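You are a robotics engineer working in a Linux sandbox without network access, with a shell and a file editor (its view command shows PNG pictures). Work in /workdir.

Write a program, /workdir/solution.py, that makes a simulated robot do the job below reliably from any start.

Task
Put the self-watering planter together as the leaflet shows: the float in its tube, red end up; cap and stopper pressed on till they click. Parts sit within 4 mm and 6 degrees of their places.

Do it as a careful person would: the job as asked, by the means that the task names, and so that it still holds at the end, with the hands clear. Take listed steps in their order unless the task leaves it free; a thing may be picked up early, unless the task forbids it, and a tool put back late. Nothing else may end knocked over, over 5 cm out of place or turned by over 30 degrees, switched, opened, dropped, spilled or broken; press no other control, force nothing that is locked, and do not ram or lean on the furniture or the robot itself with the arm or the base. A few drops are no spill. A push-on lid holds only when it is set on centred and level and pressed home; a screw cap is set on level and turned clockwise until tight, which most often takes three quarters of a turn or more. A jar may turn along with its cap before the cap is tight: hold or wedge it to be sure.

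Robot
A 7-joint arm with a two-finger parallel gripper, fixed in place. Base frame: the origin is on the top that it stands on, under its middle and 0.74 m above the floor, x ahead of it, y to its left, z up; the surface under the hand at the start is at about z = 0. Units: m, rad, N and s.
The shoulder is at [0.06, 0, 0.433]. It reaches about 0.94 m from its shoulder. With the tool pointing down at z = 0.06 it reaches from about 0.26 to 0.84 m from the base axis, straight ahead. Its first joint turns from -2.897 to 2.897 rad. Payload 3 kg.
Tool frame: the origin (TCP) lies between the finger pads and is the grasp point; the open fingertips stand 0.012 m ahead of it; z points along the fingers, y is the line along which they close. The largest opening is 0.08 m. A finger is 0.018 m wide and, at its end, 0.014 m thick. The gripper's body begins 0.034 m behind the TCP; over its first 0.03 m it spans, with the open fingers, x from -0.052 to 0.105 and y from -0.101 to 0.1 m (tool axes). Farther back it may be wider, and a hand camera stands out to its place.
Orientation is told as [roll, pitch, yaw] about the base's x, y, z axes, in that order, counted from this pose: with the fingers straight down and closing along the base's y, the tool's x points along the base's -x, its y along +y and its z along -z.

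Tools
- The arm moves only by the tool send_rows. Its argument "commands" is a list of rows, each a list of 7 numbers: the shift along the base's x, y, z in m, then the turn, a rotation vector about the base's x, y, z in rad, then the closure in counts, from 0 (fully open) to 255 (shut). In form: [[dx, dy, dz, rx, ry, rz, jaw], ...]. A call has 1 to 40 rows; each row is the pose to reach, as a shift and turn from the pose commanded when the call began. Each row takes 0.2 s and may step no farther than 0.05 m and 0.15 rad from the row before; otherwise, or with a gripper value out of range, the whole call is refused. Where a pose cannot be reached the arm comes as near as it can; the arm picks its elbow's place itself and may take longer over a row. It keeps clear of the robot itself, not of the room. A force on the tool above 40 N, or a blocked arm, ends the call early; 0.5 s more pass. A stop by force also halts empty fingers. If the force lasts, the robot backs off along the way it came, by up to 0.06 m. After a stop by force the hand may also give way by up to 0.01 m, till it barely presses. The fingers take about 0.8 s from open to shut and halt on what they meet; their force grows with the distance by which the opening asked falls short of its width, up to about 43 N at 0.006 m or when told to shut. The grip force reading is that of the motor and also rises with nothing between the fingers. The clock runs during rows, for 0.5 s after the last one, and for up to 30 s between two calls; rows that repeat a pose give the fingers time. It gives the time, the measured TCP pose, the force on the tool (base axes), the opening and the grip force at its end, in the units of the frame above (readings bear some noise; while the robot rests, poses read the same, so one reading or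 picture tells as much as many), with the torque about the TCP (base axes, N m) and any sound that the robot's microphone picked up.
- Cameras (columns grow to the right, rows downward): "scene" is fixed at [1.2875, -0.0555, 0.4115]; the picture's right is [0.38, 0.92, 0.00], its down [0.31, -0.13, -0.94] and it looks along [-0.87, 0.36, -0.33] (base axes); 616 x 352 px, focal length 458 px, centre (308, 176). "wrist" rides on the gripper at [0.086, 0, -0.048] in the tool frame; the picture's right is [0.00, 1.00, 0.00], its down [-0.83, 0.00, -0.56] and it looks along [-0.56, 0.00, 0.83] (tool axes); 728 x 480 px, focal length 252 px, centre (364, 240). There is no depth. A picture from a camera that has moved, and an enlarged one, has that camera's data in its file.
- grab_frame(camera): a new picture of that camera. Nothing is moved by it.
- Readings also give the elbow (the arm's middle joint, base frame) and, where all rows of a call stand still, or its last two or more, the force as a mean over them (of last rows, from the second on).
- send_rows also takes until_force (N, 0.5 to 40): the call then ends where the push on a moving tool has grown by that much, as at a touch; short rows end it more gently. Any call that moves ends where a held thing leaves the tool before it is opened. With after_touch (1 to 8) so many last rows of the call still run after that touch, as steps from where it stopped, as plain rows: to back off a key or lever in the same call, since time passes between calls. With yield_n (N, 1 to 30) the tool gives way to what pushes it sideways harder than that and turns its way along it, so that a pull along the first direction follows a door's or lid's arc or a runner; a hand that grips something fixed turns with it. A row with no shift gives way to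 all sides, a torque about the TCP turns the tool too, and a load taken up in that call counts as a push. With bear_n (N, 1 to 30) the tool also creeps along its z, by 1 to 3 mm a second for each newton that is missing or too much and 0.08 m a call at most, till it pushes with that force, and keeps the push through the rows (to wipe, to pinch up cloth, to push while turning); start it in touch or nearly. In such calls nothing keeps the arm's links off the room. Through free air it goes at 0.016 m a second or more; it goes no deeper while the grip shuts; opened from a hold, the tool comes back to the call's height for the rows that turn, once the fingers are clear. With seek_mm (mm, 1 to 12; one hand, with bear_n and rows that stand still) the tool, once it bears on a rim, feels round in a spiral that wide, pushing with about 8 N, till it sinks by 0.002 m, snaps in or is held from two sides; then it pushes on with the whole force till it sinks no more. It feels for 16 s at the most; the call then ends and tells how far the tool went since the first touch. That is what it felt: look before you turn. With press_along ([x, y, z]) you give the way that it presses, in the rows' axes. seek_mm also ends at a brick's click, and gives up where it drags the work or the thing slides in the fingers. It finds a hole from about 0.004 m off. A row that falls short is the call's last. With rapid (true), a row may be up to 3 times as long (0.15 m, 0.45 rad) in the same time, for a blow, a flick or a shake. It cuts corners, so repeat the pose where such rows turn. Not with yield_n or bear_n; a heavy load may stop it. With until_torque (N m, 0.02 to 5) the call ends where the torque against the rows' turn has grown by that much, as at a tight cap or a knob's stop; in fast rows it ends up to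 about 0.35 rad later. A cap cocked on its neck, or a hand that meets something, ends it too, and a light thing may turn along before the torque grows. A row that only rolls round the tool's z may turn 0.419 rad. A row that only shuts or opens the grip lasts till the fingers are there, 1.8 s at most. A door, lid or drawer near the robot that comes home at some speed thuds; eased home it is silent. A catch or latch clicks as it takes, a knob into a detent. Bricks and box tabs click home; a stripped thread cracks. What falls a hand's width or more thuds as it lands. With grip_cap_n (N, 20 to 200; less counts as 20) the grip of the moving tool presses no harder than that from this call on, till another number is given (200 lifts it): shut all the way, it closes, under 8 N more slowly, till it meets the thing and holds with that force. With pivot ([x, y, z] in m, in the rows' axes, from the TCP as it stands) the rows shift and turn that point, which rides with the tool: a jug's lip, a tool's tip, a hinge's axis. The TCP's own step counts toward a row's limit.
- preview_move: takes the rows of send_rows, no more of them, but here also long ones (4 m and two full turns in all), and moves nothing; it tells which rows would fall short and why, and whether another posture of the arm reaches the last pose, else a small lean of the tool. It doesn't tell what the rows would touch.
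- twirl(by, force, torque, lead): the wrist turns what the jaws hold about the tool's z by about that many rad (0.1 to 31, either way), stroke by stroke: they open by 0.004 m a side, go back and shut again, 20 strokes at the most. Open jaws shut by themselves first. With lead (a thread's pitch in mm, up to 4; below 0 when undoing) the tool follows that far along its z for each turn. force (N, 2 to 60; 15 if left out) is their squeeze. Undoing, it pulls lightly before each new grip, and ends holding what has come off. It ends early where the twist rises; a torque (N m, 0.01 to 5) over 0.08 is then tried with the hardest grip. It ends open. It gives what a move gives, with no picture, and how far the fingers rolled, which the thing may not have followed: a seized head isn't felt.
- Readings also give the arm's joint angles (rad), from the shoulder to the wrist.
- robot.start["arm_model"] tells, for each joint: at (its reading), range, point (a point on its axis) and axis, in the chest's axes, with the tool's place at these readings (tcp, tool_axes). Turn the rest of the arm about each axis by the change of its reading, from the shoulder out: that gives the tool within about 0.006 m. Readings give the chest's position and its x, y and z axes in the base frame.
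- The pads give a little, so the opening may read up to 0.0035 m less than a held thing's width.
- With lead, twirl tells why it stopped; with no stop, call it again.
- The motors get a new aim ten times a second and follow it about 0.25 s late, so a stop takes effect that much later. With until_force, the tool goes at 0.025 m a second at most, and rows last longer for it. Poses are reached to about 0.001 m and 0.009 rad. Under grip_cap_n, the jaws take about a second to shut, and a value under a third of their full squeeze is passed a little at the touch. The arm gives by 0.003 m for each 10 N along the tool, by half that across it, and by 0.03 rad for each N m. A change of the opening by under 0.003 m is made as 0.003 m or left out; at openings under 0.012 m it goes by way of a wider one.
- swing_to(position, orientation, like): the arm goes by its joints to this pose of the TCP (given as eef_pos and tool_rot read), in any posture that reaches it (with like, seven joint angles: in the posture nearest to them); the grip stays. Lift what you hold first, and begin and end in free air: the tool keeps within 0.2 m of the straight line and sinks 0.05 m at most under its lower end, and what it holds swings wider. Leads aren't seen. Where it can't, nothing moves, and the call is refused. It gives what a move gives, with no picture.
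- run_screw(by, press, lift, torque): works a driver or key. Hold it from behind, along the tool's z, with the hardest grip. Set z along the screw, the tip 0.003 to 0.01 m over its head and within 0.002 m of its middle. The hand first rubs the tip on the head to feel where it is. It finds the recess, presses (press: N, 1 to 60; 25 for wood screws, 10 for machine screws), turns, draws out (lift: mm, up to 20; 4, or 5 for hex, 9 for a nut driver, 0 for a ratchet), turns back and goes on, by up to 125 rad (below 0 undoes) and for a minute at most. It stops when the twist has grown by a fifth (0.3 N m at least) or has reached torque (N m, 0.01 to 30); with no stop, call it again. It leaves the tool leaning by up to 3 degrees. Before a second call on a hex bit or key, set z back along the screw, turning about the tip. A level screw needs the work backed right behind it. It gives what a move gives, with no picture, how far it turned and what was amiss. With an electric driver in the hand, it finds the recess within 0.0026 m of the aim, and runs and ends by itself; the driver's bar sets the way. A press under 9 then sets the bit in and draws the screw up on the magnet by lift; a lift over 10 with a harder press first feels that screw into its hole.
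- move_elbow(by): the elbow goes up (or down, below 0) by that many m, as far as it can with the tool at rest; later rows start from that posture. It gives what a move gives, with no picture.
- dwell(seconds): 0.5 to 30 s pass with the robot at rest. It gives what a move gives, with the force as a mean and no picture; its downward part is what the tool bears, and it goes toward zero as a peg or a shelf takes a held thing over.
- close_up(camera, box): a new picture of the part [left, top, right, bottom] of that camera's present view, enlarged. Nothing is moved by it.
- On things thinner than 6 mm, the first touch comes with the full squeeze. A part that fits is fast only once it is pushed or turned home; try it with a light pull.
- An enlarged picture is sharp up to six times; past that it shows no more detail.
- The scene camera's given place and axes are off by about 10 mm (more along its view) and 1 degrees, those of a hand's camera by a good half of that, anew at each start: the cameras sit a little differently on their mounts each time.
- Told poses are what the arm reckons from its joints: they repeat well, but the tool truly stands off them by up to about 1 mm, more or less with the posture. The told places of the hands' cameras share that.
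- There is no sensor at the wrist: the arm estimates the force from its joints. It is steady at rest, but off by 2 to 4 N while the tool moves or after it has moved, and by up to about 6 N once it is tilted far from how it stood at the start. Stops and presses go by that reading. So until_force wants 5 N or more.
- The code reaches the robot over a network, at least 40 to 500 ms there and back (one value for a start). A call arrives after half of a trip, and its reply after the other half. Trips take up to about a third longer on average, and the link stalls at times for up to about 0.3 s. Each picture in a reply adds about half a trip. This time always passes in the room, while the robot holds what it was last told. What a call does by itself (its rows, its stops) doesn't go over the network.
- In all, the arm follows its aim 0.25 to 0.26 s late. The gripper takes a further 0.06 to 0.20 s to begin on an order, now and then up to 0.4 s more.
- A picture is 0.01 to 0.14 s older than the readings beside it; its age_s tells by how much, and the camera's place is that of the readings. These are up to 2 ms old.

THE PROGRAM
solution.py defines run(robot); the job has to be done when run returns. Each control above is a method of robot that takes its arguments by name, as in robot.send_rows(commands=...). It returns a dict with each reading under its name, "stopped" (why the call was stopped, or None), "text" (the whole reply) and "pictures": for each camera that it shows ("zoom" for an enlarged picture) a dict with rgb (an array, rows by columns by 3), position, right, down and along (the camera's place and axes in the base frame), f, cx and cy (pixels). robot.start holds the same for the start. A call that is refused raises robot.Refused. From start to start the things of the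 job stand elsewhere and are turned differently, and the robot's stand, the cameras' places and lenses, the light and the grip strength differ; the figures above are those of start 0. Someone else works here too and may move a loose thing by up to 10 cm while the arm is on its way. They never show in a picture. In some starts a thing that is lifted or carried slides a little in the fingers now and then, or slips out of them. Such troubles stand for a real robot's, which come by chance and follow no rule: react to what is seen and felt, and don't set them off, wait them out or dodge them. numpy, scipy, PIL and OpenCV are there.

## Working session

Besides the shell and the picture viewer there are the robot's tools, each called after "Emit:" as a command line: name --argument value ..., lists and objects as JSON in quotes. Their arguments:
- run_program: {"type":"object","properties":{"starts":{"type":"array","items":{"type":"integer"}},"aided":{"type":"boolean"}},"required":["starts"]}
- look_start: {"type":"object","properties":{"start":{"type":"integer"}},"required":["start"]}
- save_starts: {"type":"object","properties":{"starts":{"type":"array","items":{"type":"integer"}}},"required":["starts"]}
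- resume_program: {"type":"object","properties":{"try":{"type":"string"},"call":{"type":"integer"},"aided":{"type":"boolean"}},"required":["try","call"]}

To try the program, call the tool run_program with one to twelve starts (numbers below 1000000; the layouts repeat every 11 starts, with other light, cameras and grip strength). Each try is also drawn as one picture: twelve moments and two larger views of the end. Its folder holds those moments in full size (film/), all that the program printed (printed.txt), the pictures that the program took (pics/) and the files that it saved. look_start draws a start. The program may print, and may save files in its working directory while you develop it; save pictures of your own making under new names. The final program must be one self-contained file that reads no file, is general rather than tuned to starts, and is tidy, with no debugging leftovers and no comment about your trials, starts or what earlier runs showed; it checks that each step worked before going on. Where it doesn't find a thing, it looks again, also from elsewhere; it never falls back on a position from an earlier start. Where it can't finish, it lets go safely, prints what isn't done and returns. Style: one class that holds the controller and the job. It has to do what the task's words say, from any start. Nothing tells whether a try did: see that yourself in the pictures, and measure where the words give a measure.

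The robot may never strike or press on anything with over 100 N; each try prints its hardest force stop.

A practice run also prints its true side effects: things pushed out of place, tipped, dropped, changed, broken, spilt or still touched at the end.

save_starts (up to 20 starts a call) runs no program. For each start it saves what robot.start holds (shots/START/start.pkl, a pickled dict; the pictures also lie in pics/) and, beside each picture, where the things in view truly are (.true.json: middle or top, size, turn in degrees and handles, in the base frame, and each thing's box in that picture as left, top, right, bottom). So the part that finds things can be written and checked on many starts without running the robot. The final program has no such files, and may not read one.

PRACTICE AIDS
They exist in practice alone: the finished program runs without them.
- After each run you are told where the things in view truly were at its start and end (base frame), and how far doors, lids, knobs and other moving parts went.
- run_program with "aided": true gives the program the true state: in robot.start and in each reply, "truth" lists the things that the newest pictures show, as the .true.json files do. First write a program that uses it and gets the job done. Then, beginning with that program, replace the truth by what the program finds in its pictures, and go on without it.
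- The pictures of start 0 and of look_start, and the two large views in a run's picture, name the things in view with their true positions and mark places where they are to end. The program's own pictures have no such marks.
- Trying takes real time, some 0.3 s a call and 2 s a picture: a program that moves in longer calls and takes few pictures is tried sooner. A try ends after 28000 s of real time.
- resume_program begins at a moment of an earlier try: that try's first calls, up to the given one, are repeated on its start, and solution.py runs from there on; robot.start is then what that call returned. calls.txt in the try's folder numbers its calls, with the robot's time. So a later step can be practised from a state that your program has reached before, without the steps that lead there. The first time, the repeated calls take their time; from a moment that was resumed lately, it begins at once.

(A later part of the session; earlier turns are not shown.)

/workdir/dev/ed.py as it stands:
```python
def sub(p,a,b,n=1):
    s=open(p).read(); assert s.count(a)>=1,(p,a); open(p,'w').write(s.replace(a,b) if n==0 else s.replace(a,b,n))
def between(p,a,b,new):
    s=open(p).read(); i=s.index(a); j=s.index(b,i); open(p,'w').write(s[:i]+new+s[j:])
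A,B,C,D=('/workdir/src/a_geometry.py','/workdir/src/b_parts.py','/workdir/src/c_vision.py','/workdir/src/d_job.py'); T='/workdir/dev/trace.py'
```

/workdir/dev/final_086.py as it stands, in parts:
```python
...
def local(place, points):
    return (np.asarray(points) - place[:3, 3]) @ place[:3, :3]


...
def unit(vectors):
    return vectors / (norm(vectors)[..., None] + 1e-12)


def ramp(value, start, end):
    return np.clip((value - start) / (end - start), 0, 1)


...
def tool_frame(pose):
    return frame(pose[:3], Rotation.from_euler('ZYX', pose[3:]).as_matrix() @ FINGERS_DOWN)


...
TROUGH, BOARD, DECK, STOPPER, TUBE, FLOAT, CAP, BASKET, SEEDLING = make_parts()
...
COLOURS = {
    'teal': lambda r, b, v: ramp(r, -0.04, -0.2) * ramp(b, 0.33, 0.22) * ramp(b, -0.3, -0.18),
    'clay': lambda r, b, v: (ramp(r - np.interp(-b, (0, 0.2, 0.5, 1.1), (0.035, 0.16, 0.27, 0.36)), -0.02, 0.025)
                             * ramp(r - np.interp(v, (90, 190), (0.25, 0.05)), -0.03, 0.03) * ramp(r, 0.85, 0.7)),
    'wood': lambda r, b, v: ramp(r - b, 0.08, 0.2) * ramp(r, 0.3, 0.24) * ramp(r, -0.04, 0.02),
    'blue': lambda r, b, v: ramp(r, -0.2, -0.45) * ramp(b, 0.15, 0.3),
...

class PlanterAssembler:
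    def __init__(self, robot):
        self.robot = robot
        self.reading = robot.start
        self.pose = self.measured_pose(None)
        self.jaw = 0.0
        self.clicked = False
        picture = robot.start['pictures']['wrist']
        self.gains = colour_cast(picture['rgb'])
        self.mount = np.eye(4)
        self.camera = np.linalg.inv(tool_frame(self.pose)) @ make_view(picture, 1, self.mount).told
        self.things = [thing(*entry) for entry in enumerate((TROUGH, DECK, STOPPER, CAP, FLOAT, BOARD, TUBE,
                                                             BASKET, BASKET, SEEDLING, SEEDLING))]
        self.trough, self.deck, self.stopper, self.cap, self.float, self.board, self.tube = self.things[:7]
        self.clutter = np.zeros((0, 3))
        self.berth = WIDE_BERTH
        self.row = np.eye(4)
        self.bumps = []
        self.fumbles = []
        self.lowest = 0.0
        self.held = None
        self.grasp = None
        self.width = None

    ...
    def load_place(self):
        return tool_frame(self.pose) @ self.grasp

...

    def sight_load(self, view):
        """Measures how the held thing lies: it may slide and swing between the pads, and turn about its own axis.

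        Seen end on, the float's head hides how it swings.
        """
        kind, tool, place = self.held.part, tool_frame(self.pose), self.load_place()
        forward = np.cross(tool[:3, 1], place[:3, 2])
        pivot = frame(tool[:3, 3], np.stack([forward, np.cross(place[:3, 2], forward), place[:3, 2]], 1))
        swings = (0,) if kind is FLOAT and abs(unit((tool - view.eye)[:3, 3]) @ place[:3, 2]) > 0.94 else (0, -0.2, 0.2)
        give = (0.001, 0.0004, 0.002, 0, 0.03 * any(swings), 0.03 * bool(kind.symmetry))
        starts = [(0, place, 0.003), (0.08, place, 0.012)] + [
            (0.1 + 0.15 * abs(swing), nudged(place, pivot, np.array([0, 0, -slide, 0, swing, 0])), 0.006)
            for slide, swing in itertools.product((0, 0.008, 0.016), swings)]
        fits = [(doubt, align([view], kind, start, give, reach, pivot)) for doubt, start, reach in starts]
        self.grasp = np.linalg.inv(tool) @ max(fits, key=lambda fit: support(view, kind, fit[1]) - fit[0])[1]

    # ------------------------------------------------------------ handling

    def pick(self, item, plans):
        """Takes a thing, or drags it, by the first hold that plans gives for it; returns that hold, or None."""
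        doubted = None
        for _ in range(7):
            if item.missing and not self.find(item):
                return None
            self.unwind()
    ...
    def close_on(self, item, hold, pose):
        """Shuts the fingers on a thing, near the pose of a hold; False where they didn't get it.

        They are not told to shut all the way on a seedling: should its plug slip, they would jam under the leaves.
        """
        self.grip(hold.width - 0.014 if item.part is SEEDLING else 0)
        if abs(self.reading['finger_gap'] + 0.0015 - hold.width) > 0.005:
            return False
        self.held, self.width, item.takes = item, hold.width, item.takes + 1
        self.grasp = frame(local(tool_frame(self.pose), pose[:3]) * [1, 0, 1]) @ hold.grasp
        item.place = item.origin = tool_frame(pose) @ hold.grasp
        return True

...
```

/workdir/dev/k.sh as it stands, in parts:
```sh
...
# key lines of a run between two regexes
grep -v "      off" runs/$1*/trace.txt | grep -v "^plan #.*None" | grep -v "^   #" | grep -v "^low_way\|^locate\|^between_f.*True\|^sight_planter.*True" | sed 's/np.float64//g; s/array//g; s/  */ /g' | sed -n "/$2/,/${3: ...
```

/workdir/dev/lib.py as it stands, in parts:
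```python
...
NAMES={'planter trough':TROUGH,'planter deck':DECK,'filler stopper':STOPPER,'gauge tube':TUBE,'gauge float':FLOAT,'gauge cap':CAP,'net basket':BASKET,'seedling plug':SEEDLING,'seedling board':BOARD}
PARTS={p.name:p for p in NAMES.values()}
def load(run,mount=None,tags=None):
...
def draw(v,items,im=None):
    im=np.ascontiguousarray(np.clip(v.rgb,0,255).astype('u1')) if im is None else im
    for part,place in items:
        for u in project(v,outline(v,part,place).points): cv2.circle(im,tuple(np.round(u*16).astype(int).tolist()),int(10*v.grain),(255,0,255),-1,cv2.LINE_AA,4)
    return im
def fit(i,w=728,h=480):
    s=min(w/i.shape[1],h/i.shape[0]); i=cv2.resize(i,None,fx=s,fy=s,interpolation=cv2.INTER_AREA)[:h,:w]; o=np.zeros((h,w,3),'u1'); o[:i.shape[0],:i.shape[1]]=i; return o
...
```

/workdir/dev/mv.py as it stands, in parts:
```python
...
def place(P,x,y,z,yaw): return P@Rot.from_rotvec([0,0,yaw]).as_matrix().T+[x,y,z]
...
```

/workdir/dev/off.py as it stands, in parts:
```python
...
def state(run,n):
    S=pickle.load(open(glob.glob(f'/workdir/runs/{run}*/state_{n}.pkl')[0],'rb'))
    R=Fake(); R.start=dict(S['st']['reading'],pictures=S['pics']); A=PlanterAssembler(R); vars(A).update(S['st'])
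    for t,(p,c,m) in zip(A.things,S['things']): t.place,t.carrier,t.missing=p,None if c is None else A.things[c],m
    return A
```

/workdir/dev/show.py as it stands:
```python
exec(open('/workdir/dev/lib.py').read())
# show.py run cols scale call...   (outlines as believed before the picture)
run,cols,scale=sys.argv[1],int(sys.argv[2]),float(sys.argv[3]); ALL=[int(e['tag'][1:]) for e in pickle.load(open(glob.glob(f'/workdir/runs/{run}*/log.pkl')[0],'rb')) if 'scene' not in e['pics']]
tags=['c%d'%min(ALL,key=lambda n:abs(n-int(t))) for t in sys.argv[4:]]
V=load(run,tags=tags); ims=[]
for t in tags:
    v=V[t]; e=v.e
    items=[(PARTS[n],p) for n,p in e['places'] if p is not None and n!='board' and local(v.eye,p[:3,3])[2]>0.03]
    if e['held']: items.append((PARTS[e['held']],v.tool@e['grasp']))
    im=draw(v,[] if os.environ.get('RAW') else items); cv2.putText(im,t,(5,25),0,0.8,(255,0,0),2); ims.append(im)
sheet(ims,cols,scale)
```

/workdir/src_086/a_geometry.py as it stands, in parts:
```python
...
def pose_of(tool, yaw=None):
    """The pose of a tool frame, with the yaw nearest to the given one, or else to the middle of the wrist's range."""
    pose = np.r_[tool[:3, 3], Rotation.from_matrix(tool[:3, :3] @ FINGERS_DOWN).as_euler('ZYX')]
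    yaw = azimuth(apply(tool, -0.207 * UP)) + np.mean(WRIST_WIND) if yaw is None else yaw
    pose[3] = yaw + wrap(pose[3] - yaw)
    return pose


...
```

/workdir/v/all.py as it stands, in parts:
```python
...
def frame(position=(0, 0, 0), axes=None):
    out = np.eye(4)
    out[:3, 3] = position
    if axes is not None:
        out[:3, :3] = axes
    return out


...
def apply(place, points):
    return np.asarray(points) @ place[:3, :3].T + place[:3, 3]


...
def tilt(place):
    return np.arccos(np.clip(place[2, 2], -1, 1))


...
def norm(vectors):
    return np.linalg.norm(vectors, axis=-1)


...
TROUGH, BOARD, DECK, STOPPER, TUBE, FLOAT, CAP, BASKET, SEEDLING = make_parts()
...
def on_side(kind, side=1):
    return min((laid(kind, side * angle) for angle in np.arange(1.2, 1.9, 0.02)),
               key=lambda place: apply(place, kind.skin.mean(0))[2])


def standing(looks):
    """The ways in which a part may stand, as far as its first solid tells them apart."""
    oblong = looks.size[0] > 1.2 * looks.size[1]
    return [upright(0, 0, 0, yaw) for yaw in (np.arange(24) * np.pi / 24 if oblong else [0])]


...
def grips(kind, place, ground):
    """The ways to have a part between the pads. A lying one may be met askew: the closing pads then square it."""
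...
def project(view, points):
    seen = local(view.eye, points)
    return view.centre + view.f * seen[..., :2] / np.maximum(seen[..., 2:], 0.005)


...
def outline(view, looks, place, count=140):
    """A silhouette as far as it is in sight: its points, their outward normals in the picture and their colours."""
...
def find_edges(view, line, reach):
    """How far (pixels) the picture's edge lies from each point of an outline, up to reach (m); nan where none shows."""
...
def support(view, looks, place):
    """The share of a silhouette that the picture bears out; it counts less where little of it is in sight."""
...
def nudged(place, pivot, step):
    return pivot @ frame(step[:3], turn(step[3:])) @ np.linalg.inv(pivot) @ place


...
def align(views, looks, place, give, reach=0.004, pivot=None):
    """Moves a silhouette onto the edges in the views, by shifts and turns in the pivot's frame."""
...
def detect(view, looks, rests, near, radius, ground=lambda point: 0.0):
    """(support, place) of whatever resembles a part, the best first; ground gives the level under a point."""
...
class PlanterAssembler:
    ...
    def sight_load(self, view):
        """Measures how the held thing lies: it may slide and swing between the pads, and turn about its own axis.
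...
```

```bash
cd /workdir/dev; cat t54.py; cat > t88.py <<'E'
from lib import *
run,tag=sys.argv[1:3]
v=load(run,tags=[tag])[tag]; e=v.e; kind=PARTS[e['held']]; tool=v.tool; place=tool@e['grasp']
tr=min((t for t in v.truth if NAMES.get(t['name']) is kind),key=lambda t:norm(np.array(t['centre'])-place[:3,3]))
forward = np.cross(tool[:3, 1], place[:3, 2])
pivot = frame(tool[:3, 3], np.stack([forward, np.cross(place[:3, 2], forward), place[:3, 2]], 1))
swings=(0,-.2,.2); give = (0.001, 0.0004, 0.002, 0, 0.03, 0.03 * bool(kind.symmetry))
starts = [(0, place, 0.003), (0.08, place, 0.012)] + [(0.1 + 0.15 * abs(swing), nudged(place, pivot, np.array([0, 0, -slide, 0, swing, 0])), 0.006) for slide, swing in itertools.product((0, 0.008, 0.016), swings)]
print('prior',support(v,kind,place),(apply(place,kind.middle)-tr['centre'])*1e3,v.grain)
for d,s,r in starts:
    f=align([v],kind,s,give,r,pivot); print(round(d,2),round(support(v,kind,f),2),((apply(f,kind.middle)-tr['centre'])*1e3).round(1),round(np.degrees(tilt(f)),1),(pivot[:3,:3].T@(apply(f,kind.middle)-apply(place,kind.middle))*1e3).round(1))
im=draw(v,[(kind,place)]); c=project(v,apply(place,kind.middle)[None])[0].astype(int)
line=outline(v,kind,place); m=find_edges(v,line,0.003)
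for u,n,k in zip(project(v,line.points),line.normals,m):
    if np.isfinite(k): cv2.circle(im,tuple(np.round((u+n*k)*16).astype(int).tolist()),12,(255,255,0),-1,cv2.LINE_AA,4)
cv2.imwrite('/workdir/v/a.png',cv2.resize(im[max(c[1]-110,0):c[1]+110,max(c[0]-130,0):c[0]+130],None,fx=4,fy=4,interpolation=cv2.INTER_CUBIC)[:,:,::-1])
E
python3 t88.py 087_start338 c89
```

```text
from lib import *
import re
def fits(v,kind,grasp):
    tool=v.tool; place=tool@grasp
    forward = np.cross(tool[:3, 1], place[:3, 2])
    pivot = frame(tool[:3, 3], np.stack([forward, np.cross(place[:3, 2], forward), place[:3, 2]], 1))
    swings = (0,) if kind is FLOAT and abs(unit((tool - v.eye)[:3, 3]) @ place[:3, 2]) > 0.94 else (0, -0.2, 0.2)
    give = (0.001, 0.0004, 0.002, 0, 0.03 * any(swings), 0.03 * bool(kind.symmetry))
    starts = [((-1,0), place, 0.003), ((-2,0), place, 0.012)] + [((slide,swing), nudged(place, pivot, np.array([0, 0, -slide, 0, swing, 0])), 0.006) for slide, swing in itertools.product((0, 0.008, 0.016), swings)]
    return [(key,support(v,kind,f),f) for key,start,reach in starts for f in [align([v],kind,start,give,reach,pivot)]]
out=[]
for run in sys.argv[1:]:
  for d in sorted(glob.glob(f'/workdir/runs/{run}*')):
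    if not os.path.exists(d+'/log.pkl'): continue
    tags=['c'+n for n in re.findall(r'sight_load #(\d+)',open(d+'/trace.txt').read())]
    if not tags: continue
    for tag,v in load(os.path.basename(d),tags=tags).items():
        kind=PARTS[v.e['held']]; T=[t for t in v.truth if NAMES.get(t['name']) is kind]
        if not T: continue
        F=fits(v,kind,v.e['grasp']); c=apply(F[0][2],kind.middle); t=min(T,key=lambda t:norm(c-t['centre']))
        if norm(c-t['centre'])>.03: continue
        out.append((os.path.basename(d),tag,kind.name,[(k,s,(apply(f,kind.middle)-t['centre'])*1e3,np.degrees(tilt(f))-t['tilt']) for k,s,f in F]))
pickle.dump(out,open('/tmp/loads_%s.pkl'%sys.argv[1],'wb')); print(len(out))
prior 0.46774193548387094 [-0.792  0.803 -0.327] 1.0
0 0.6 [-1.2  0.9  0.1] 0.2 [0.2 0.3 0.4]
0.08 0.59 [-1.4  0.9  0. ] 0.5 [0.4 0.5 0.4]
0.1 0.62 [-1.2  0.9  0.1] 0.1 [0.3 0.3 0.4]
0.13 0.43 [-2.1  3.1 -0.8] 11.2 [ 2.6  0.1 -0.5]
0.13 0.32 [ 0.2 -0.9  0.6] 10.9 [-2.  -0.1  0.9]
0.1 0.56 [-1.9  2.2 -0.7] 0.7 [ 1.7  0.3 -0.4]
0.13 0.44 [-3.1  4.8 -2.3] 13.0 [ 4.6  0.2 -2. ]
0.13 0.52 [-0.9  1.  -0.6] 10.3 [ 0.3  0.  -0.2]
0.1 0.63 [-3.8  5.7 -3. ] 2.6 [ 5.7  0.4 -2.6]
0.13 0.51 [-4.3  7.6 -4.4] 15.0 [ 7.6  0.  -4.1]
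0.13 0.01 [  0.4  -1.5 -16.1] 11.4 [ -2.6   0.  -15.8]
```

View /workdir/v/a.png

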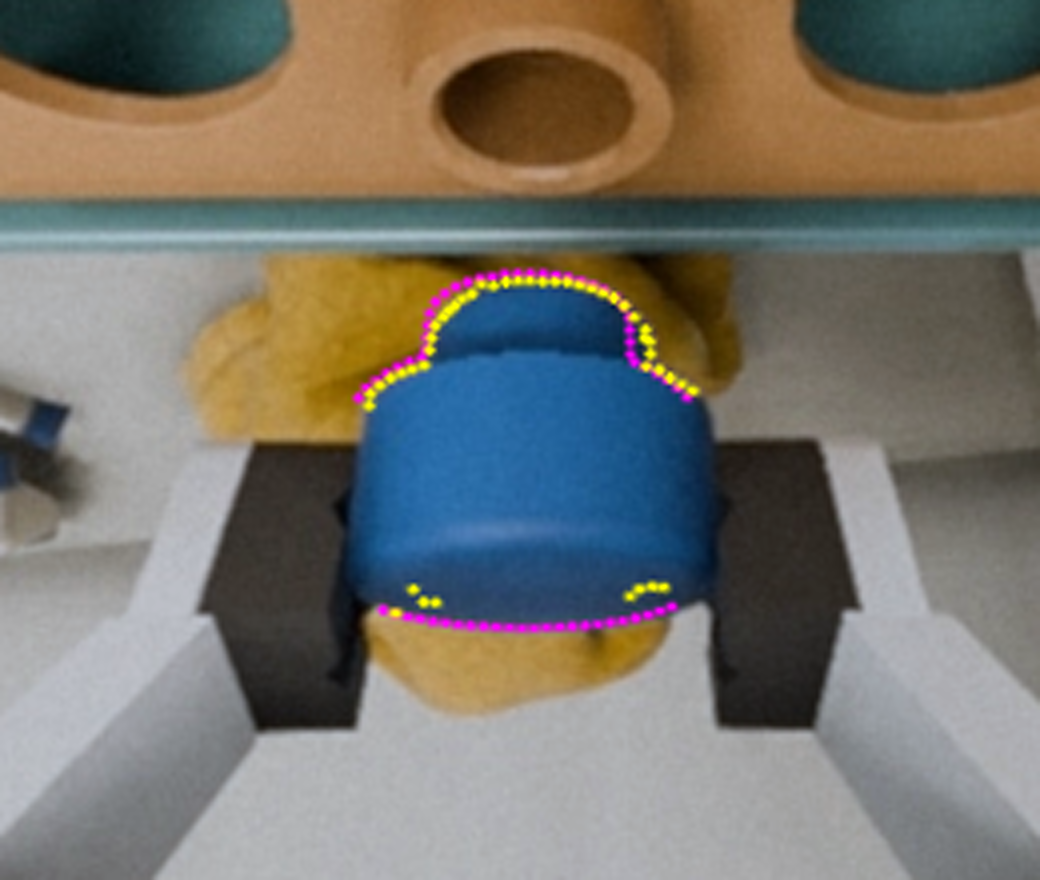

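```bash
cd /workdir/dev; python3 - <<'E'
s=open('t54.py').read()
s=s.replace("return [(key,support(v,kind,f),f) for","return [(key,support(v,kind,f),f,pivot[:3,:3].T@(apply(f,kind.middle)-apply(place,kind.middle))*1e3,pivot[:3,:3].T@((f@np.linalg.inv(place)@pivot)[:3,3]-pivot[:3,3])*1e3) for")
s=s.replace("np.degrees(tilt(f))-t['tilt']) for k,s,f in F]))","np.degrees(tilt(f))-t['tilt'],dm,dp) for k,s,f,dm,dp in F],t['tilt'],(t['centre']-apply(v.tool@v.e['grasp'],kind.middle))*1e3,v.tool))")
open('t89.py','w').write(s)
E
(time python3 t89.py 07 > /tmp/a.txt) 2>&1 | grep real & (python3 t89.py 08 06 > /tmp/b.txt); wait; cat /tmp/a.txt /tmp/b.txt; grep -n "^COLOURS" -A14 ../src/c_vision.py
```

```text
real	2m9.685s
627
391
6:COLOURS = {
7-    'teal': lambda r, b, v: ramp(r, -0.04, -0.2) * ramp(b, 0.33, 0.22) * ramp(b, -0.3, -0.18),
8-    'clay': lambda r, b, v: (ramp(r - np.interp(-b, (0, 0.2, 0.5, 1.1), (0.035, 0.16, 0.27, 0.36)), -0.02, 0.025)
9-                             * ramp(r - np.interp(v, (90, 190), (0.25, 0.05)), -0.03, 0.03) * ramp(r, 0.85, 0.7)),
10-    'wood': lambda r, b, v: ramp(r - b, 0.08, 0.2) * ramp(r, 0.3, 0.24) * ramp(r, -0.04, 0.02),
11-    'blue': lambda r, b, v: ramp(r, -0.2, -0.45) * ramp(b, 0.15, 0.3),
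12-    'green': lambda r, b, v: ramp(r, -0.04, -0.16) * ramp(b, -0.1, -0.24),
13-    'red': lambda r, b, v: ramp(r, 0.5, 0.9),
14-    'pink': lambda r, b, v: ramp(r + b, 0.08, 0.25),
15-    'black': lambda r, b, v: ramp(v, 85, 45) * ramp(abs(r - b), 0.45, 0.2) * ramp(abs(r), 0.3, 0.15),
16-    'rubber': lambda r, b, v: ramp(v, 110, 70),
17-    'soil': lambda r, b, v: ramp(r + 0.35 * b, 0.09, 0.17) * ramp(r + b, -0.32, -0.16) * ramp(v, 115, 75),
18-    'neutral': lambda r, b, v: ramp(abs(r + 0.01), 0.06, 0.025) * ramp(abs(b - 0.025), 0.07, 0.035) * ramp(v, 60, 85),
19-    'smoke': lambda r, b, v: ramp(b - r, -0.2, 0.0) * ramp(b - r, 0.35, 0.22) * ramp(v, 45, 70),
20-}
```

```bash
cd /workdir/dev; cat > t90.py <<'E'
import pickle,numpy as np,collections
from numpy.linalg import norm
np.set_printoptions(precision=1,suppress=True,linewidth=170)
D=pickle.load(open('/tmp/loads_07.pkl','rb'))+pickle.load(open('/tmp/loads_08.pkl','rb'))
def doubt(k): return 0 if k[0]==-1 else .08 if k[0]==-2 else .1+.15*abs(k[1])
def pick(F,w,free): return max(F,key=lambda f:f[1]-doubt(f[0])-w*max(abs(f[5][0])-free,0))
# well-fitted real displacements
S=collections.defaultdict(list)
for run,tag,name,F,tilt,disp,tool in D:
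    good=[f for f in F if norm(f[2])<2 and abs(f[3])<4]
    if good and norm(disp)>3 and tilt<30:
        f=max(good,key=lambda f:f[1]); S[name].append(np.r_[f[5][[0,2]],tilt])
for n,v in S.items(): print(n,len(v),'fwd/axial/tilt',[tuple(np.round(x).astype(int).tolist()) for x in v])
for w,free in ((0,0),(.02,1),(.04,1),(.04,2),(.08,2),(.08,3)):
    E=[(norm(pick(d[3],w,free)[2][:2]),d) for d in D if d[4]<30]
    print(w,free,len(E),[sum(e>t for e,_ in E) for t in (2.5,3.5,5)],[(d[0][-3:],d[1],d[2][:3],round(e,1)) for e,d in E if e>3.5] if w in(0,.04) and free<2 else '')
E
python3 t90.py | sed 's/np.float64//g'
```

```text
deck 7 fwd/axial/tilt [(0, -3, 0), (-1, -3, 0), (-1, -4, 1), (-1, -5, 0), (-1, -4, 1), (1, -3, 1), (0, -4, 1)]
seedling 3 fwd/axial/tilt [(0, -3, 11), (-1, -5, 0), (-2, 0, 15)]
basket 9 fwd/axial/tilt [(0, -6, 2), (0, -5, 0), (0, -1, 1), (1, -6, 2), (2, -4, 2), (0, -4, 1), (0, -7, 0), (0, -5, 2), (0, -8, 2)]
tube 4 fwd/axial/tilt [(-6, -1, 1), (-1, -14, 9), (0, -19, 4), (1, 0, 10)]
stopper 6 fwd/axial/tilt [(2, -4, 1), (1, -6, 1), (1, -8, 1), (1, -1, 9), (-2, -2, 14), (-5, -1, 1)]
cap 1 fwd/axial/tilt [(-1, -3, 10)]
float 1 fwd/axial/tilt [(-1, -5, 1)]
0 0 952 [np.int64(106), np.int64(50), np.int64(28)] [('246', 'c201', 'see', (5.3)), ('249', 'c64', 'sto', (3.7)), ('249', 'c100', 'flo', (3.8)), ('260', 'c107', 'sto', (3.7)), ('260', 'c144', 'flo', (3.9)), ('262', 'c137', 'bas', (4.8)), ('266', 'c61', 'sto', (4.8)), ('269', 'c91', 'tub', (8.8)), ('306', 'c231', 'see', (5.8)), ('314', 'c385', 'see', (4.1)), ('318', 'c85', 'sto', (3.9)), ('318', 'c121', 'flo', (4.0)), ('337', 'c100', 'flo', (3.7)), ('338', 'c114', 'sto', (7.2)), ('234', 'c131', 'sto', (4.2)), ('234', 'c156', 'sto', (5.1)), ('234', 'c162', 'sto', (5.5)), ('239', 'c94', 'sto', (4.2)), ('239',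 'c173', 'sto', (4.6)), ('239', 'c178', 'sto', (5.2)), ('239', 'c183', 'sto', (5.5)), ('239', 'c188', 'sto', (6.0)), ('239', 'c193', 'sto', (6.1)), ('239', 'c198', 'sto', (6.5)), ('241', 'c525', 'bas', (5.3)), ('241', 'c532', 'bas', (4.9)), ('241', 'c539', 'bas', (4.8)), ('241', 'c546', 'bas', (4.7)), ('241', 'c553', 'bas', (4.6)), ('241', 'c560', 'bas', (4.7)), ('241', 'c565', 'bas', (5.4)), ('241', 'c570', 'bas', (4.6)), ('241', 'c577', 'bas', (4.2)), ('241', 'c584', 'bas', (4.9)), ('241', 'c591', 'bas', (5.2)), ('241', 'c598', 'bas', (5.1)), ('241', 'c601', 'bas', (5.5)), ('241', 'c608', 'bas', (5.4)), ('241', 'c615', 'bas', (4.9)), ('238', 'c220', 'flo', (7.1)), ('238', 'c274', 'flo', (7.8)), ('238', 'c303', 'flo', (9.0)), ('238', 'c328', 'flo', (13.3)), ('238', 'c391', 'flo', (16.6)), ('238', 'c427', 'flo', (8.5)), ('238', 'c452', 'flo', (11.6)), ('238', 'c515', 'flo', (18.9)), ('238', 'c547', 'flo', (7.6)), ('238', 'c573', 'flo', (9.7)), ('238', 'c636', 'flo', (13.3))]
0.02 1 952 [np.int64(103), np.int64(48), np.int64(27)] 
0.04 1 952 [np.int64(103), np.int64(48), np.int64(27)] [('246', 'c201', 'see', (5.3)), ('249', 'c64', 'sto', (3.7)), ('249', 'c100', 'flo', (3.8)), ('260', 'c107', 'sto', (3.7)), ('260', 'c144', 'flo', (3.9)), ('262', 'c137', 'bas', (4.8)), ('262', 'c255', 'see', (3.6)), ('263', 'c80', 'tub', (4.9)), ('269', 'c91', 'tub', (8.8)), ('306', 'c231', 'see', (5.8)), ('314', 'c385', 'see', (4.1)), ('318', 'c85', 'sto', (3.9)), ('318', 'c121', 'flo', (4.0)), ('337', 'c100', 'flo', (3.7)), ('338', 'c114', 'sto', (7.2)), ('234', 'c131', 'sto', (4.2)), ('234', 'c156', 'sto', (5.1)), ('234', 'c162', 'sto', (5.5)), ('239', 'c94', 'sto', (4.2)), ('239', 'c178', 'sto', (5.2)), ('239', 'c183', 'sto', (5.5)), ('239', 'c188', 'sto', (6.0)), ('239', 'c193', 'sto',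 (6.1)), ('239', 'c198', 'sto', (6.5)), ('241', 'c539', 'bas', (4.8)), ('241', 'c546', 'bas', (4.7)), ('241', 'c553', 'bas', (4.6)), ('241', 'c560', 'bas', (4.7)), ('241', 'c565', 'bas', (5.4)), ('241', 'c570', 'bas', (4.6)), ('241', 'c577', 'bas', (4.2)), ('241', 'c584', 'bas', (4.9)), ('241', 'c591', 'bas', (5.2)), ('241', 'c598', 'bas', (5.1)), ('241', 'c601', 'bas', (5.5)), ('241', 'c608', 'bas', (5.4)), ('241', 'c615', 'bas', (4.9)), ('238', 'c220', 'flo', (7.1)), ('238', 'c274', 'flo', (7.8)), ('238', 'c303', 'flo', (9.0)), ('238', 'c328', 'flo', (13.3)), ('238', 'c391', 'flo', (16.6)), ('238', 'c427', 'flo', (8.5)), ('238', 'c452', 'flo', (11.6)), ('238', 'c515', 'flo', (18.9)), ('238', 'c547', 'flo', (7.6)), ('238', 'c573', 'flo', (9.7)), ('238', 'c636', 'flo', (13.3))]
0.04 2 952 [np.int64(105), np.int64(50), np.int64(28)] 
0.08 2 952 [np.int64(106), np.int64(49), np.int64(28)] 
0.08 3 952 [np.int64(107), np.int64(50), np.int64(28)] 
```

```bash
cd /workdir/dev; cat > t91.py <<'E'
from off import *
import warnings
A=state('087_start338',76); v=load('087_start338',tags=['c89'])['c89']; A.pose=pose_of(v.tool)
for kind in (CAP,STOPPER,BASKET):
    place=frame((0.4,0.1,0))@on_side(kind,1)
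    H=[h for h in grips(kind,place,0) if abs(h.grasp[1,2])>.9]
    print(kind.name,len(H),kind.skin.max(0).round(3))
    for h in H[:40:8]:
        A.held=[t for t in A.things if t.part is kind][0]; A.grasp=h.grasp.copy()
        try: A.sight_load(v); print(' ',h.grasp[:3,2].round(3),'change',abs(A.grasp-h.grasp).max().round(4),np.linalg.det(A.grasp).round(4))
        except Exception as e: print('  EXC',repr(e)[:100])
E
python3 t91.py 2>&1 | tail -30; grep -n "^def local" -A4 ../src/a_geometry.py; grep -n "^def unit" -A3 ../src/a_geometry.py
```

```text
cap 80 [0.015 0.015 0.014]
  [ 0. -1.  0.] change 0.0 1.0
  [-0. -1.  0.] change 0.0 1.0
  [-0. -1.  0.] change 0.0 1.0
  [-0. -1.  0.] change 0.0 1.0
  [ 0. -1.  0.] change 0.0 1.0
stopper 80 [0.015 0.015 0.024]
  [-0. -1. -0.] change 0.0011 1.0
  [ 0. -1.  0.] change 0.0016 1.0
  [-0. -1.  0.] change 0.0019 1.0
  [ 0. -1. -0.] change 0.002 1.0
  [ 0. -1. -0.] change 0.0068 1.0
basket 80 [0.029 0.029 0.046]
  [-0. -1. -0.] change 0.0145 1.0
  [ 0. -1.  0.] change 0.0537 1.0
  [-0. -1.  0.] change 0.0 1.0
  [ 0. -1. -0.] change 0.0 1.0
  [-0. -1.  0.] change 0.0 1.0
44:def local(place, points):
45-    return (np.asarray(points) - place[:3, 3]) @ place[:3, :3]
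46-
47-
48-def heading(place):
64:def unit(vectors):
65-    return vectors / (norm(vectors)[..., None] + 1e-12)
66-
67-
```

```bash
cd /workdir; cat > /tmp/e.py <<'E'
exec(open('dev/ed.py').read())
between(D,"    def sight_load(self, view):","    # ------------------------------------------------------------ handling",'''    def sight_load(self, view):
        """Measures how the held thing lies: it may slide along its axis, swing between the pads, and spin.

        Seen end on, the float's head hides how it swings.
        """
        kind, tool, place = self.held.part, tool_frame(self.pose), self.load_place()
        axis = place[:3, 2] if abs(self.grasp[1, 2]) < 0.5 else -tool[:3, 2]
        forward = np.cross(tool[:3, 1], axis)
        pivot = frame(tool[:3, 3], np.stack([forward, np.cross(axis, forward), axis], 1))
        swings = (0,) if kind is FLOAT and abs(unit((tool - view.eye)[:3, 3]) @ axis) > 0.94 else (0, -0.2, 0.2)
        give = (0.001, 0.0004, 0.002, 0, 0.03 * any(swings), 0.03 * bool(kind.symmetry))
        starts = [(0, place, 0.003), (0, tool @ self.first_grasp, 0.003), (0.08, place, 0.012)] + [
            (0.1 + 0.15 * abs(swing), nudged(place, pivot, np.array([0, 0, -slide, 0, swing, 0])), 0.006)
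            for slide, swing in itertools.product((0, 0.008, 0.016), swings)]
        fits = []
        for doubt, start, reach in starts:
            grasp = np.linalg.inv(tool) @ align([view], kind, start, give, reach, pivot)
            doubt += 30 * max(abs(off_axis(grasp) - off_axis(self.first_grasp)) - 0.0015, 0)
            fits.append((support(view, kind, tool @ grasp) - doubt, grasp))
        self.grasp = max(fits, key=lambda fit: fit[0])[1]

''')
sub(D,'''class PlanterAssembler:''','''def off_axis(grasp):
    """How far to the side of the tool's origin the axis of a held part passes."""
    return grasp[:3, 3] @ np.cross([0, 1, 0], grasp[:3, 2])


class PlanterAssembler:''')
sub(D,"        self.grasp = None\n","        self.grasp = self.first_grasp = None\n")
sub(D,"        self.grasp = frame(local(tool_frame(self.pose), pose[:3]) * [1, 0, 1]) @ hold.grasp\n","        self.grasp = self.first_grasp = frame(local(tool_frame(self.pose), pose[:3]) * [1, 0, 1]) @ hold.grasp\n")
E
python3 /tmp/e.py; cd dev; cat > t92.py <<'E'
# replay of sight_load: t92.py tag kinds runs...
import sys,re
import lib
from lib import *
tag,kinds=sys.argv[1:3]
if 'old' in tag:
    ns={}; exec(open('/workdir/dev/final_086.py').read(),ns); SL=ns['PlanterAssembler'].sight_load; SL=type(SL)(SL.__code__,vars(lib))
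else: SL=PlanterAssembler.sight_load
if 'blue' in tag: COLOURS['blue']=lambda r,b,v: ramp(r-b,-0.35,-0.6)*ramp(b,0.15,0.3)*ramp(r,0.0,-0.1)
out=[]
for run in sys.argv[3:]:
  for d in sorted(glob.glob(f'/workdir/runs/{run}*')):
    if not os.path.exists(d+'/log.pkl'): continue
    ev=re.findall(r"^(sight_load|pick) #(\d+) \S+ \(('\w+|True|False)",open(d+'/trace.txt').read(),re.M)
    tags=['c'+n for k,n,w in ev if k=='sight_load' and (kinds=='all' or w[1:] in kinds)]
    if not tags: continue
    V=load(os.path.basename(d),tags=tags); A=object.__new__(PlanterAssembler); fresh=True; cnt=0
    for k,n,w in ev:
        if k=='pick': fresh=True; continue
        v=V.get('c'+n)
        if v is None: continue
        kind=PARTS[v.e['held']]; A.held=SimpleNamespace(part=kind); A.pose=pose_of(v.tool)
        if fresh: A.grasp=A.first_grasp=v.e['grasp']; fresh=False; cnt=0
        cnt+=1
        if cnt>3: continue
        SL(A,v); f=A.load_place(); c=apply(f,kind.middle); T=[t for t in v.truth if NAMES.get(t['name']) is kind]
        if not T: continue
        t=min(T,key=lambda t:norm(c-t['centre']))
        if norm(c-t['centre'])<.03 and t['tilt']<30: out.append((os.path.basename(d),n,kind.name,(c-t['centre'])*1e3,np.degrees(tilt(f))-t['tilt'],support(v,kind,f)))
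pickle.dump(out,open(f'/tmp/r_{tag}.pkl','wb'))
for name in sorted({o[2] for o in out}):
    O=[o for o in out if o[2]==name]; e=np.array([norm(o[3][:2]) for o in O])
    print(tag,name,len(O),'rms %.2f sup %.2f'%(np.sqrt((e**2).mean()),np.mean([o[5] for o in O])),[int((e>t).sum()) for t in (2.5,3.5,5)],[(o[0][-3:],o[1],float(round(x,1))) for o,x in zip(O,e) if x>3.5])
E
(python3 t92.py old all 07 08 > /tmp/a.txt &  python3 t92.py new all 07 08 > /tmp/b.txt; wait); cat /tmp/a.txt /tmp/b.txt;  python3 t92.py blue stopper 07 08
```

```text
old basket 184 rms 1.33 sup 0.71 [3, 1, 0] [('262', '137', 4.8)]
old cap 106 rms 1.21 sup 0.99 [0, 0, 0] []
old deck 84 rms 1.15 sup 0.87 [2, 0, 0] []
old float 80 rms 1.96 sup 0.92 [19, 4, 0] [('249', '100', 3.8), ('260', '144', 3.9), ('318', '121', 4.0), ('337', '100', 3.7)]
old seedling 182 rms 1.59 sup 0.58 [13, 4, 3] [('246', '201', 5.3), ('246', '204', 5.1), ('306', '231', 5.8), ('314', '385', 4.3)]
old stopper 87 rms 1.84 sup 0.86 [16, 4, 0] [('249', '64', 3.7), ('260', '107', 3.7), ('266', '61', 4.8), ('318', '85', 3.9)]
old tube 83 rms 1.77 sup 0.82 [7, 1, 1] [('269', '91', 8.8)]
new basket 184 rms 1.33 sup 0.71 [3, 1, 0] [('262', '137', 4.8)]
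new cap 106 rms 1.21 sup 0.99 [0, 0, 0] []
new deck 84 rms 1.15 sup 0.87 [2, 0, 0] []
new float 80 rms 1.96 sup 0.92 [19, 4, 0] [('249', '100', 3.8), ('260', '144', 3.9), ('318', '121', 4.0), ('337', '100', 3.7)]
new seedling 182 rms 1.59 sup 0.58 [13, 4, 3] [('246', '201', 5.3), ('246', '204', 5.1), ('306', '231', 5.8), ('314', '385', 4.3)]
new stopper 87 rms 1.84 sup 0.86 [16, 4, 0] [('249', '64', 3.7), ('260', '107', 3.7), ('266', '61', 4.8), ('318', '85', 3.9)]
new tube 83 rms 1.84 sup 0.82 [8, 2, 1] [('263', '80', 4.9), ('269', '91', 8.8)]
blue stopper 87 rms 1.74 sup 0.93 [13, 2, 0] [('249', '64', 3.7), ('260', '107', 3.7)]
```

```bash
cd /workdir; for x in 263:80 269:91; do r=$(ls -d runs/07*start${x%:*} | tail -1); echo $r; grep -v "      off" $r/trace.txt | sed 's/np.float64//g; s/array//g; s/  */ /g' | awk '/^STEP.*tube/,/^STEP.*float/' | grep -v "^plan\|^low_way\|^ #" | cut -c1-130; done; python3 dev/show.py $(basename $(ls -d runs/07*start263 | tail -1)) 1 1 80; cp v/a.png v/b.png;  python3 dev/show.py $(basename $(ls -d runs/07*start269 | tail -1)) 1 1 91; python3 -c "
import cv2,numpy as np; cv2.imwrite('v/a.png',np.hstack([cv2.imread('v/b.png'),cv2.imread('v/a.png')]))"
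```

```text
runs/073_start263
STEP #68 tube
refresh #72 0.3s (True, 'tube@[0.645 0.242 0.061] err[0.1 6.5 0. ] tilt0.0/0')
between_fingers #75 0.1s (np.True_, 'tube@[0.645 0.242 0.061] err[0.1 6.5 0. ] tilt0.0/0')
pick #77 10.0s (True, 'tube', '')
sight_load #80 0.0s ('tube@[0.538 0.249 0.139] err[ 0.9 1.1 -1.6] tilt1.2/1', (0.85))
sight_planter #80 0.1s (np.True_, 'deck@[0.43 0.262 0.07 ] err[ 0.8 -0.6 0.5] dyaw0.5 tilt0.0/0')
lower #82 0.0s (True, 'tube', ([-0.1, 0.5, -1.3]), 0, ([ 1.49, -0.01, 0. ]))
insert #84 1.9s (True, 'tube')
inspect #85 0.1s (True, 'tube@[0.537 0.254 0.062] err[ 1.4 1.4 -0. ] tilt0.0/0', ([-0.2, 0.5, 0. ]))
STEP #85 float
runs/074_start269
STEP #76 tube
refresh #83 0.2s (True, 'tube@[0.645 0.234 0.061] err[ 0.3 -0.9 0. ] tilt0.0/0')
between_fingers #86 0.1s (np.True_, 'tube@[0.645 0.234 0.061] err[ 0.3 -0.9 0. ] tilt0.0/0')
pick #88 8.6s (True, 'tube', '')
sight_load #91 0.2s ('tube@[0.524 0.305 0.134] err[-9. 1.3 11.9] tilt10.3/19', (0.59))
sight_planter #91 0.1s (np.True_, 'deck@[0.408 0.297 0.071] err[ 0.1 -0.7 0.6] dyaw0.3 tilt0.0/0')
sight_load #94 0.1s ('tube@[0.523 0.303 0.127] err[-0.2 -0.1 0.4] tilt9.3/9', (0.68))
sight_planter #94 0.1s (np.True_, 'deck@[0.408 0.298 0.071] err[-0.1 -0.5 0.6] dyaw0.3 tilt0.0/0')
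sight_load #97 0.0s ('tube@[0.515 0.303 0.141] err[-0.6 -0.1 0. ] tilt0.2/2', (0.75))
sight_planter #97 0.1s (np.True_, 'deck@[0.408 0.297 0.071] err[-0.5 -0.8 0.6] dyaw0.3 tilt0.0/0')
lower #99 0.0s (True, 'tube', ([-0.4, -0.6, 0.7]), 0, ([0.06, 0.33, 0. ]))
insert #101 4.3s (True, 'tube')
inspect #102 0.1s (True, 'tube@[0.515 0.303 0.062] err[-0.1 -0.1 0.1] tilt0.0/0', ([-0.4, -0.6, 0. ]))
STEP #102 float
```

View /workdir/v/a.png

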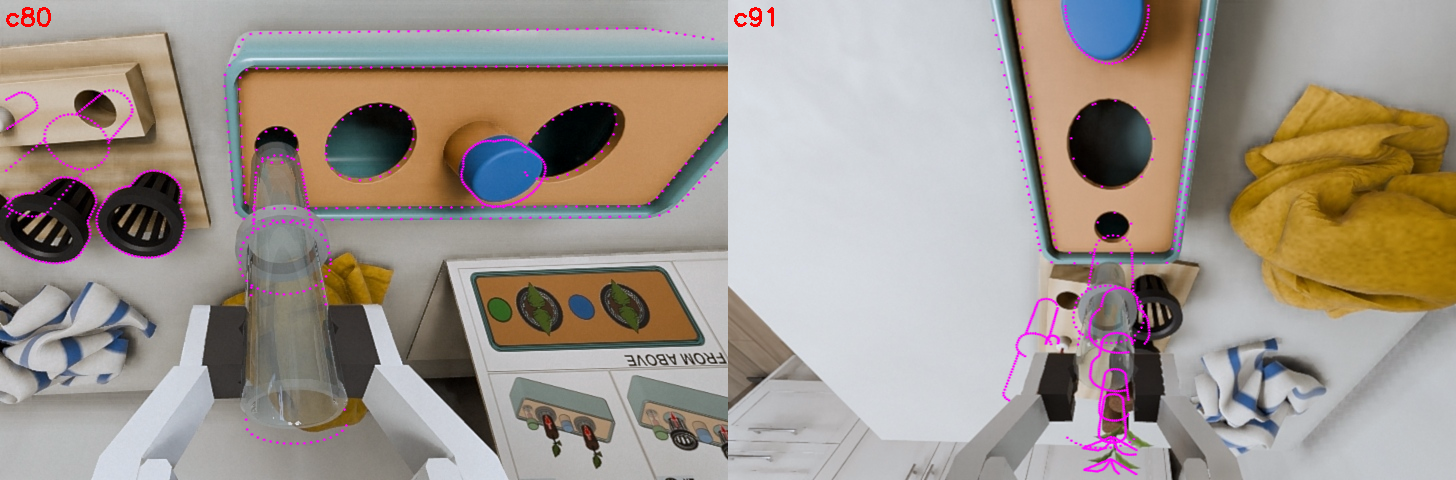

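```bash
cd /workdir; cat > /tmp/e.py <<'E'
exec(open('dev/ed.py').read())
sub(D,"            doubt += 30 * max(abs(off_axis(grasp) - off_axis(self.first_grasp)) - 0.0015, 0)\n","            doubt += 30 * max(abs(off_axis(grasp) - off_axis(self.first_grasp)) - 0.0015, 0) * (kind is not TUBE)\n")
sub(D,"        Seen end on, the float's head hides how it swings.\n","        Seen end on, the float's head hides how it swings. Only the clear tube may have been gripped well off its axis.\n")
E
python3 /tmp/e.py; cd dev; cat > t93.py <<'E'
from lib import *
OLD=COLOURS['blue']; NEW=lambda r,b,v: ramp(r-b,-0.35,-0.6)*ramp(b,0.15,0.3)*ramp(r,0.0,-0.1)
res={0:[],1:[]}
for run in sys.argv[1:]:
  for d in sorted(glob.glob(f'/workdir/runs/{run}*')):
    if not os.path.exists(d+'/log.pkl'): continue
    V=load(os.path.basename(d),tags=['c%d'%n for n in range(0,25)])
    for tag,v in list(V.items())[::2]:
        T=[t for t in v.truth if t['name']=='filler stopper']
        for i,fn in enumerate((OLD,NEW)):
            COLOURS['blue']=fn; v.maps.clear()
            F=[(q,p) for rests in (standing(STOPPER),) for q,p in detect(v,STOPPER,rests,v.eye[:3,3],0.35,lambda p:0.009)]
            tr=[q for q,p in F if T and norm(p[:2,3]-T[0]['centre'][:2])<.02]; fa=[q for q,p in F if not(T and norm(p[:2,3]-T[0]['centre'][:2])<.02)]
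            res[i].append((max(tr,default=np.nan),max(fa,default=0)))
for i in res:
    R=np.array(res[i]); print(i,STOPPER.sure,len(R),'true n',np.isfinite(R[:,0]).sum(),np.nanquantile(R[:,0],(0,.1,.5)).round(2),'false top',np.sort(R[:,1])[::-1][:12].round(2))
E
(python3 t93.py 087 077 > /tmp/a.txt & python3 t93.py 078 080 074 > /tmp/b.txt; wait); cat /tmp/a.txt /tmp/b.txt
```

```text
0 0.7 72 true n 38 [0.77 0.82 0.91] false top [0.44 0.4  0.4  0.38 0.38 0.37 0.36 0.35 0.35 0.35 0.35 0.34]
1 0.7 72 true n 38 [0.78 0.82 0.91] false top [0.48 0.46 0.45 0.44 0.44 0.44 0.42 0.41 0.41 0.41 0.4  0.4 ]
0 0.7 110 true n 55 [0.72 0.83 0.92] false top [0.64 0.45 0.45 0.39 0.38 0.38 0.38 0.37 0.36 0.35 0.35 0.35]
1 0.7 110 true n 55 [0.72 0.83 0.92] false top [0.75 0.51 0.47 0.46 0.46 0.45 0.45 0.44 0.44 0.43 0.42 0.42]
```

```bash
cd /workdir; cat dev/drops.txt; ls dev/exp.py 2>&1; awk 'length>120' src/*.py; diff -r src src_086; cat mk.sh
```

```text
{}
ls: cannot access 'dev/exp.py': No such file or directory
diff -r src/d_job.py src_086/d_job.py
45,49d44
< def off_axis(grasp):
<     """How far to the side of the tool's origin the axis of a held part passes."""
<     return grasp[:3, 3] @ np.cross([0, 1, 0], grasp[:3, 2])
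< 
< 
71c66
<         self.grasp = self.first_grasp = None
---
>         self.grasp = None
832c827
<         """Measures how the held thing lies: it may slide along its axis, swing between the pads, and spin.
---
>         """Measures how the held thing lies: it may slide and swing between the pads, and turn about its own axis.
834c829
<         Seen end on, the float's head hides how it swings. Only the clear tube may have been gripped well off its axis.
---
>         Seen end on, the float's head hides how it swings.
837,840c832,834
<         axis = place[:3, 2] if abs(self.grasp[1, 2]) < 0.5 else -tool[:3, 2]
<         forward = np.cross(tool[:3, 1], axis)
<         pivot = frame(tool[:3, 3], np.stack([forward, np.cross(axis, forward), axis], 1))
<         swings = (0,) if kind is FLOAT and abs(unit((tool - view.eye)[:3, 3]) @ axis) > 0.94 else (0, -0.2, 0.2)
---
>         forward = np.cross(tool[:3, 1], place[:3, 2])
>         pivot = frame(tool[:3, 3], np.stack([forward, np.cross(place[:3, 2], forward), place[:3, 2]], 1))
>         swings = (0,) if kind is FLOAT and abs(unit((tool - view.eye)[:3, 3]) @ place[:3, 2]) > 0.94 else (0, -0.2, 0.2)
842c836
<         starts = [(0, place, 0.003), (0, tool @ self.first_grasp, 0.003), (0.08, place, 0.012)] + [
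---
>         starts = [(0, place, 0.003), (0.08, place, 0.012)] + [
845,850c839,840
<         fits = []
<         for doubt, start, reach in starts:
<             grasp = np.linalg.inv(tool) @ align([view], kind, start, give, reach, pivot)
<             doubt += 30 * max(abs(off_axis(grasp) - off_axis(self.first_grasp)) - 0.0015, 0) * (kind is not TUBE)
<             fits.append((support(view, kind, tool @ grasp) - doubt, grasp))
<         self.grasp = max(fits, key=lambda fit: fit[0])[1]
---
>         fits = [(doubt, align([view], kind, start, give, reach, pivot)) for doubt, start, reach in starts]
>         self.grasp = np.linalg.inv(tool) @ max(fits, key=lambda fit: support(view, kind, fit[1]) - fit[0])[1]
926c916
<         self.grasp = self.first_grasp = frame(local(tool_frame(self.pose), pose[:3]) * [1, 0, 1]) @ hold.grasp
---
>         self.grasp = frame(local(tool_frame(self.pose), pose[:3]) * [1, 0, 1]) @ hold.grasp
1204c1194
<             if support(view, CAP, place) < 0.6 or not 0.0011 < norm(shift) < 0.005:
---
>             if support(view, CAP, place) < 0.6 or not 0.0015 < norm(shift) < 0.005:
#!/bin/sh
cd /workdir
if [ "$1" = final ]; then cat src/*.py > solution.py; else cat src/*.py dev/trace.py > solution.py; fi
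python3 -m py_compile solution.py && wc -l solution.py
```

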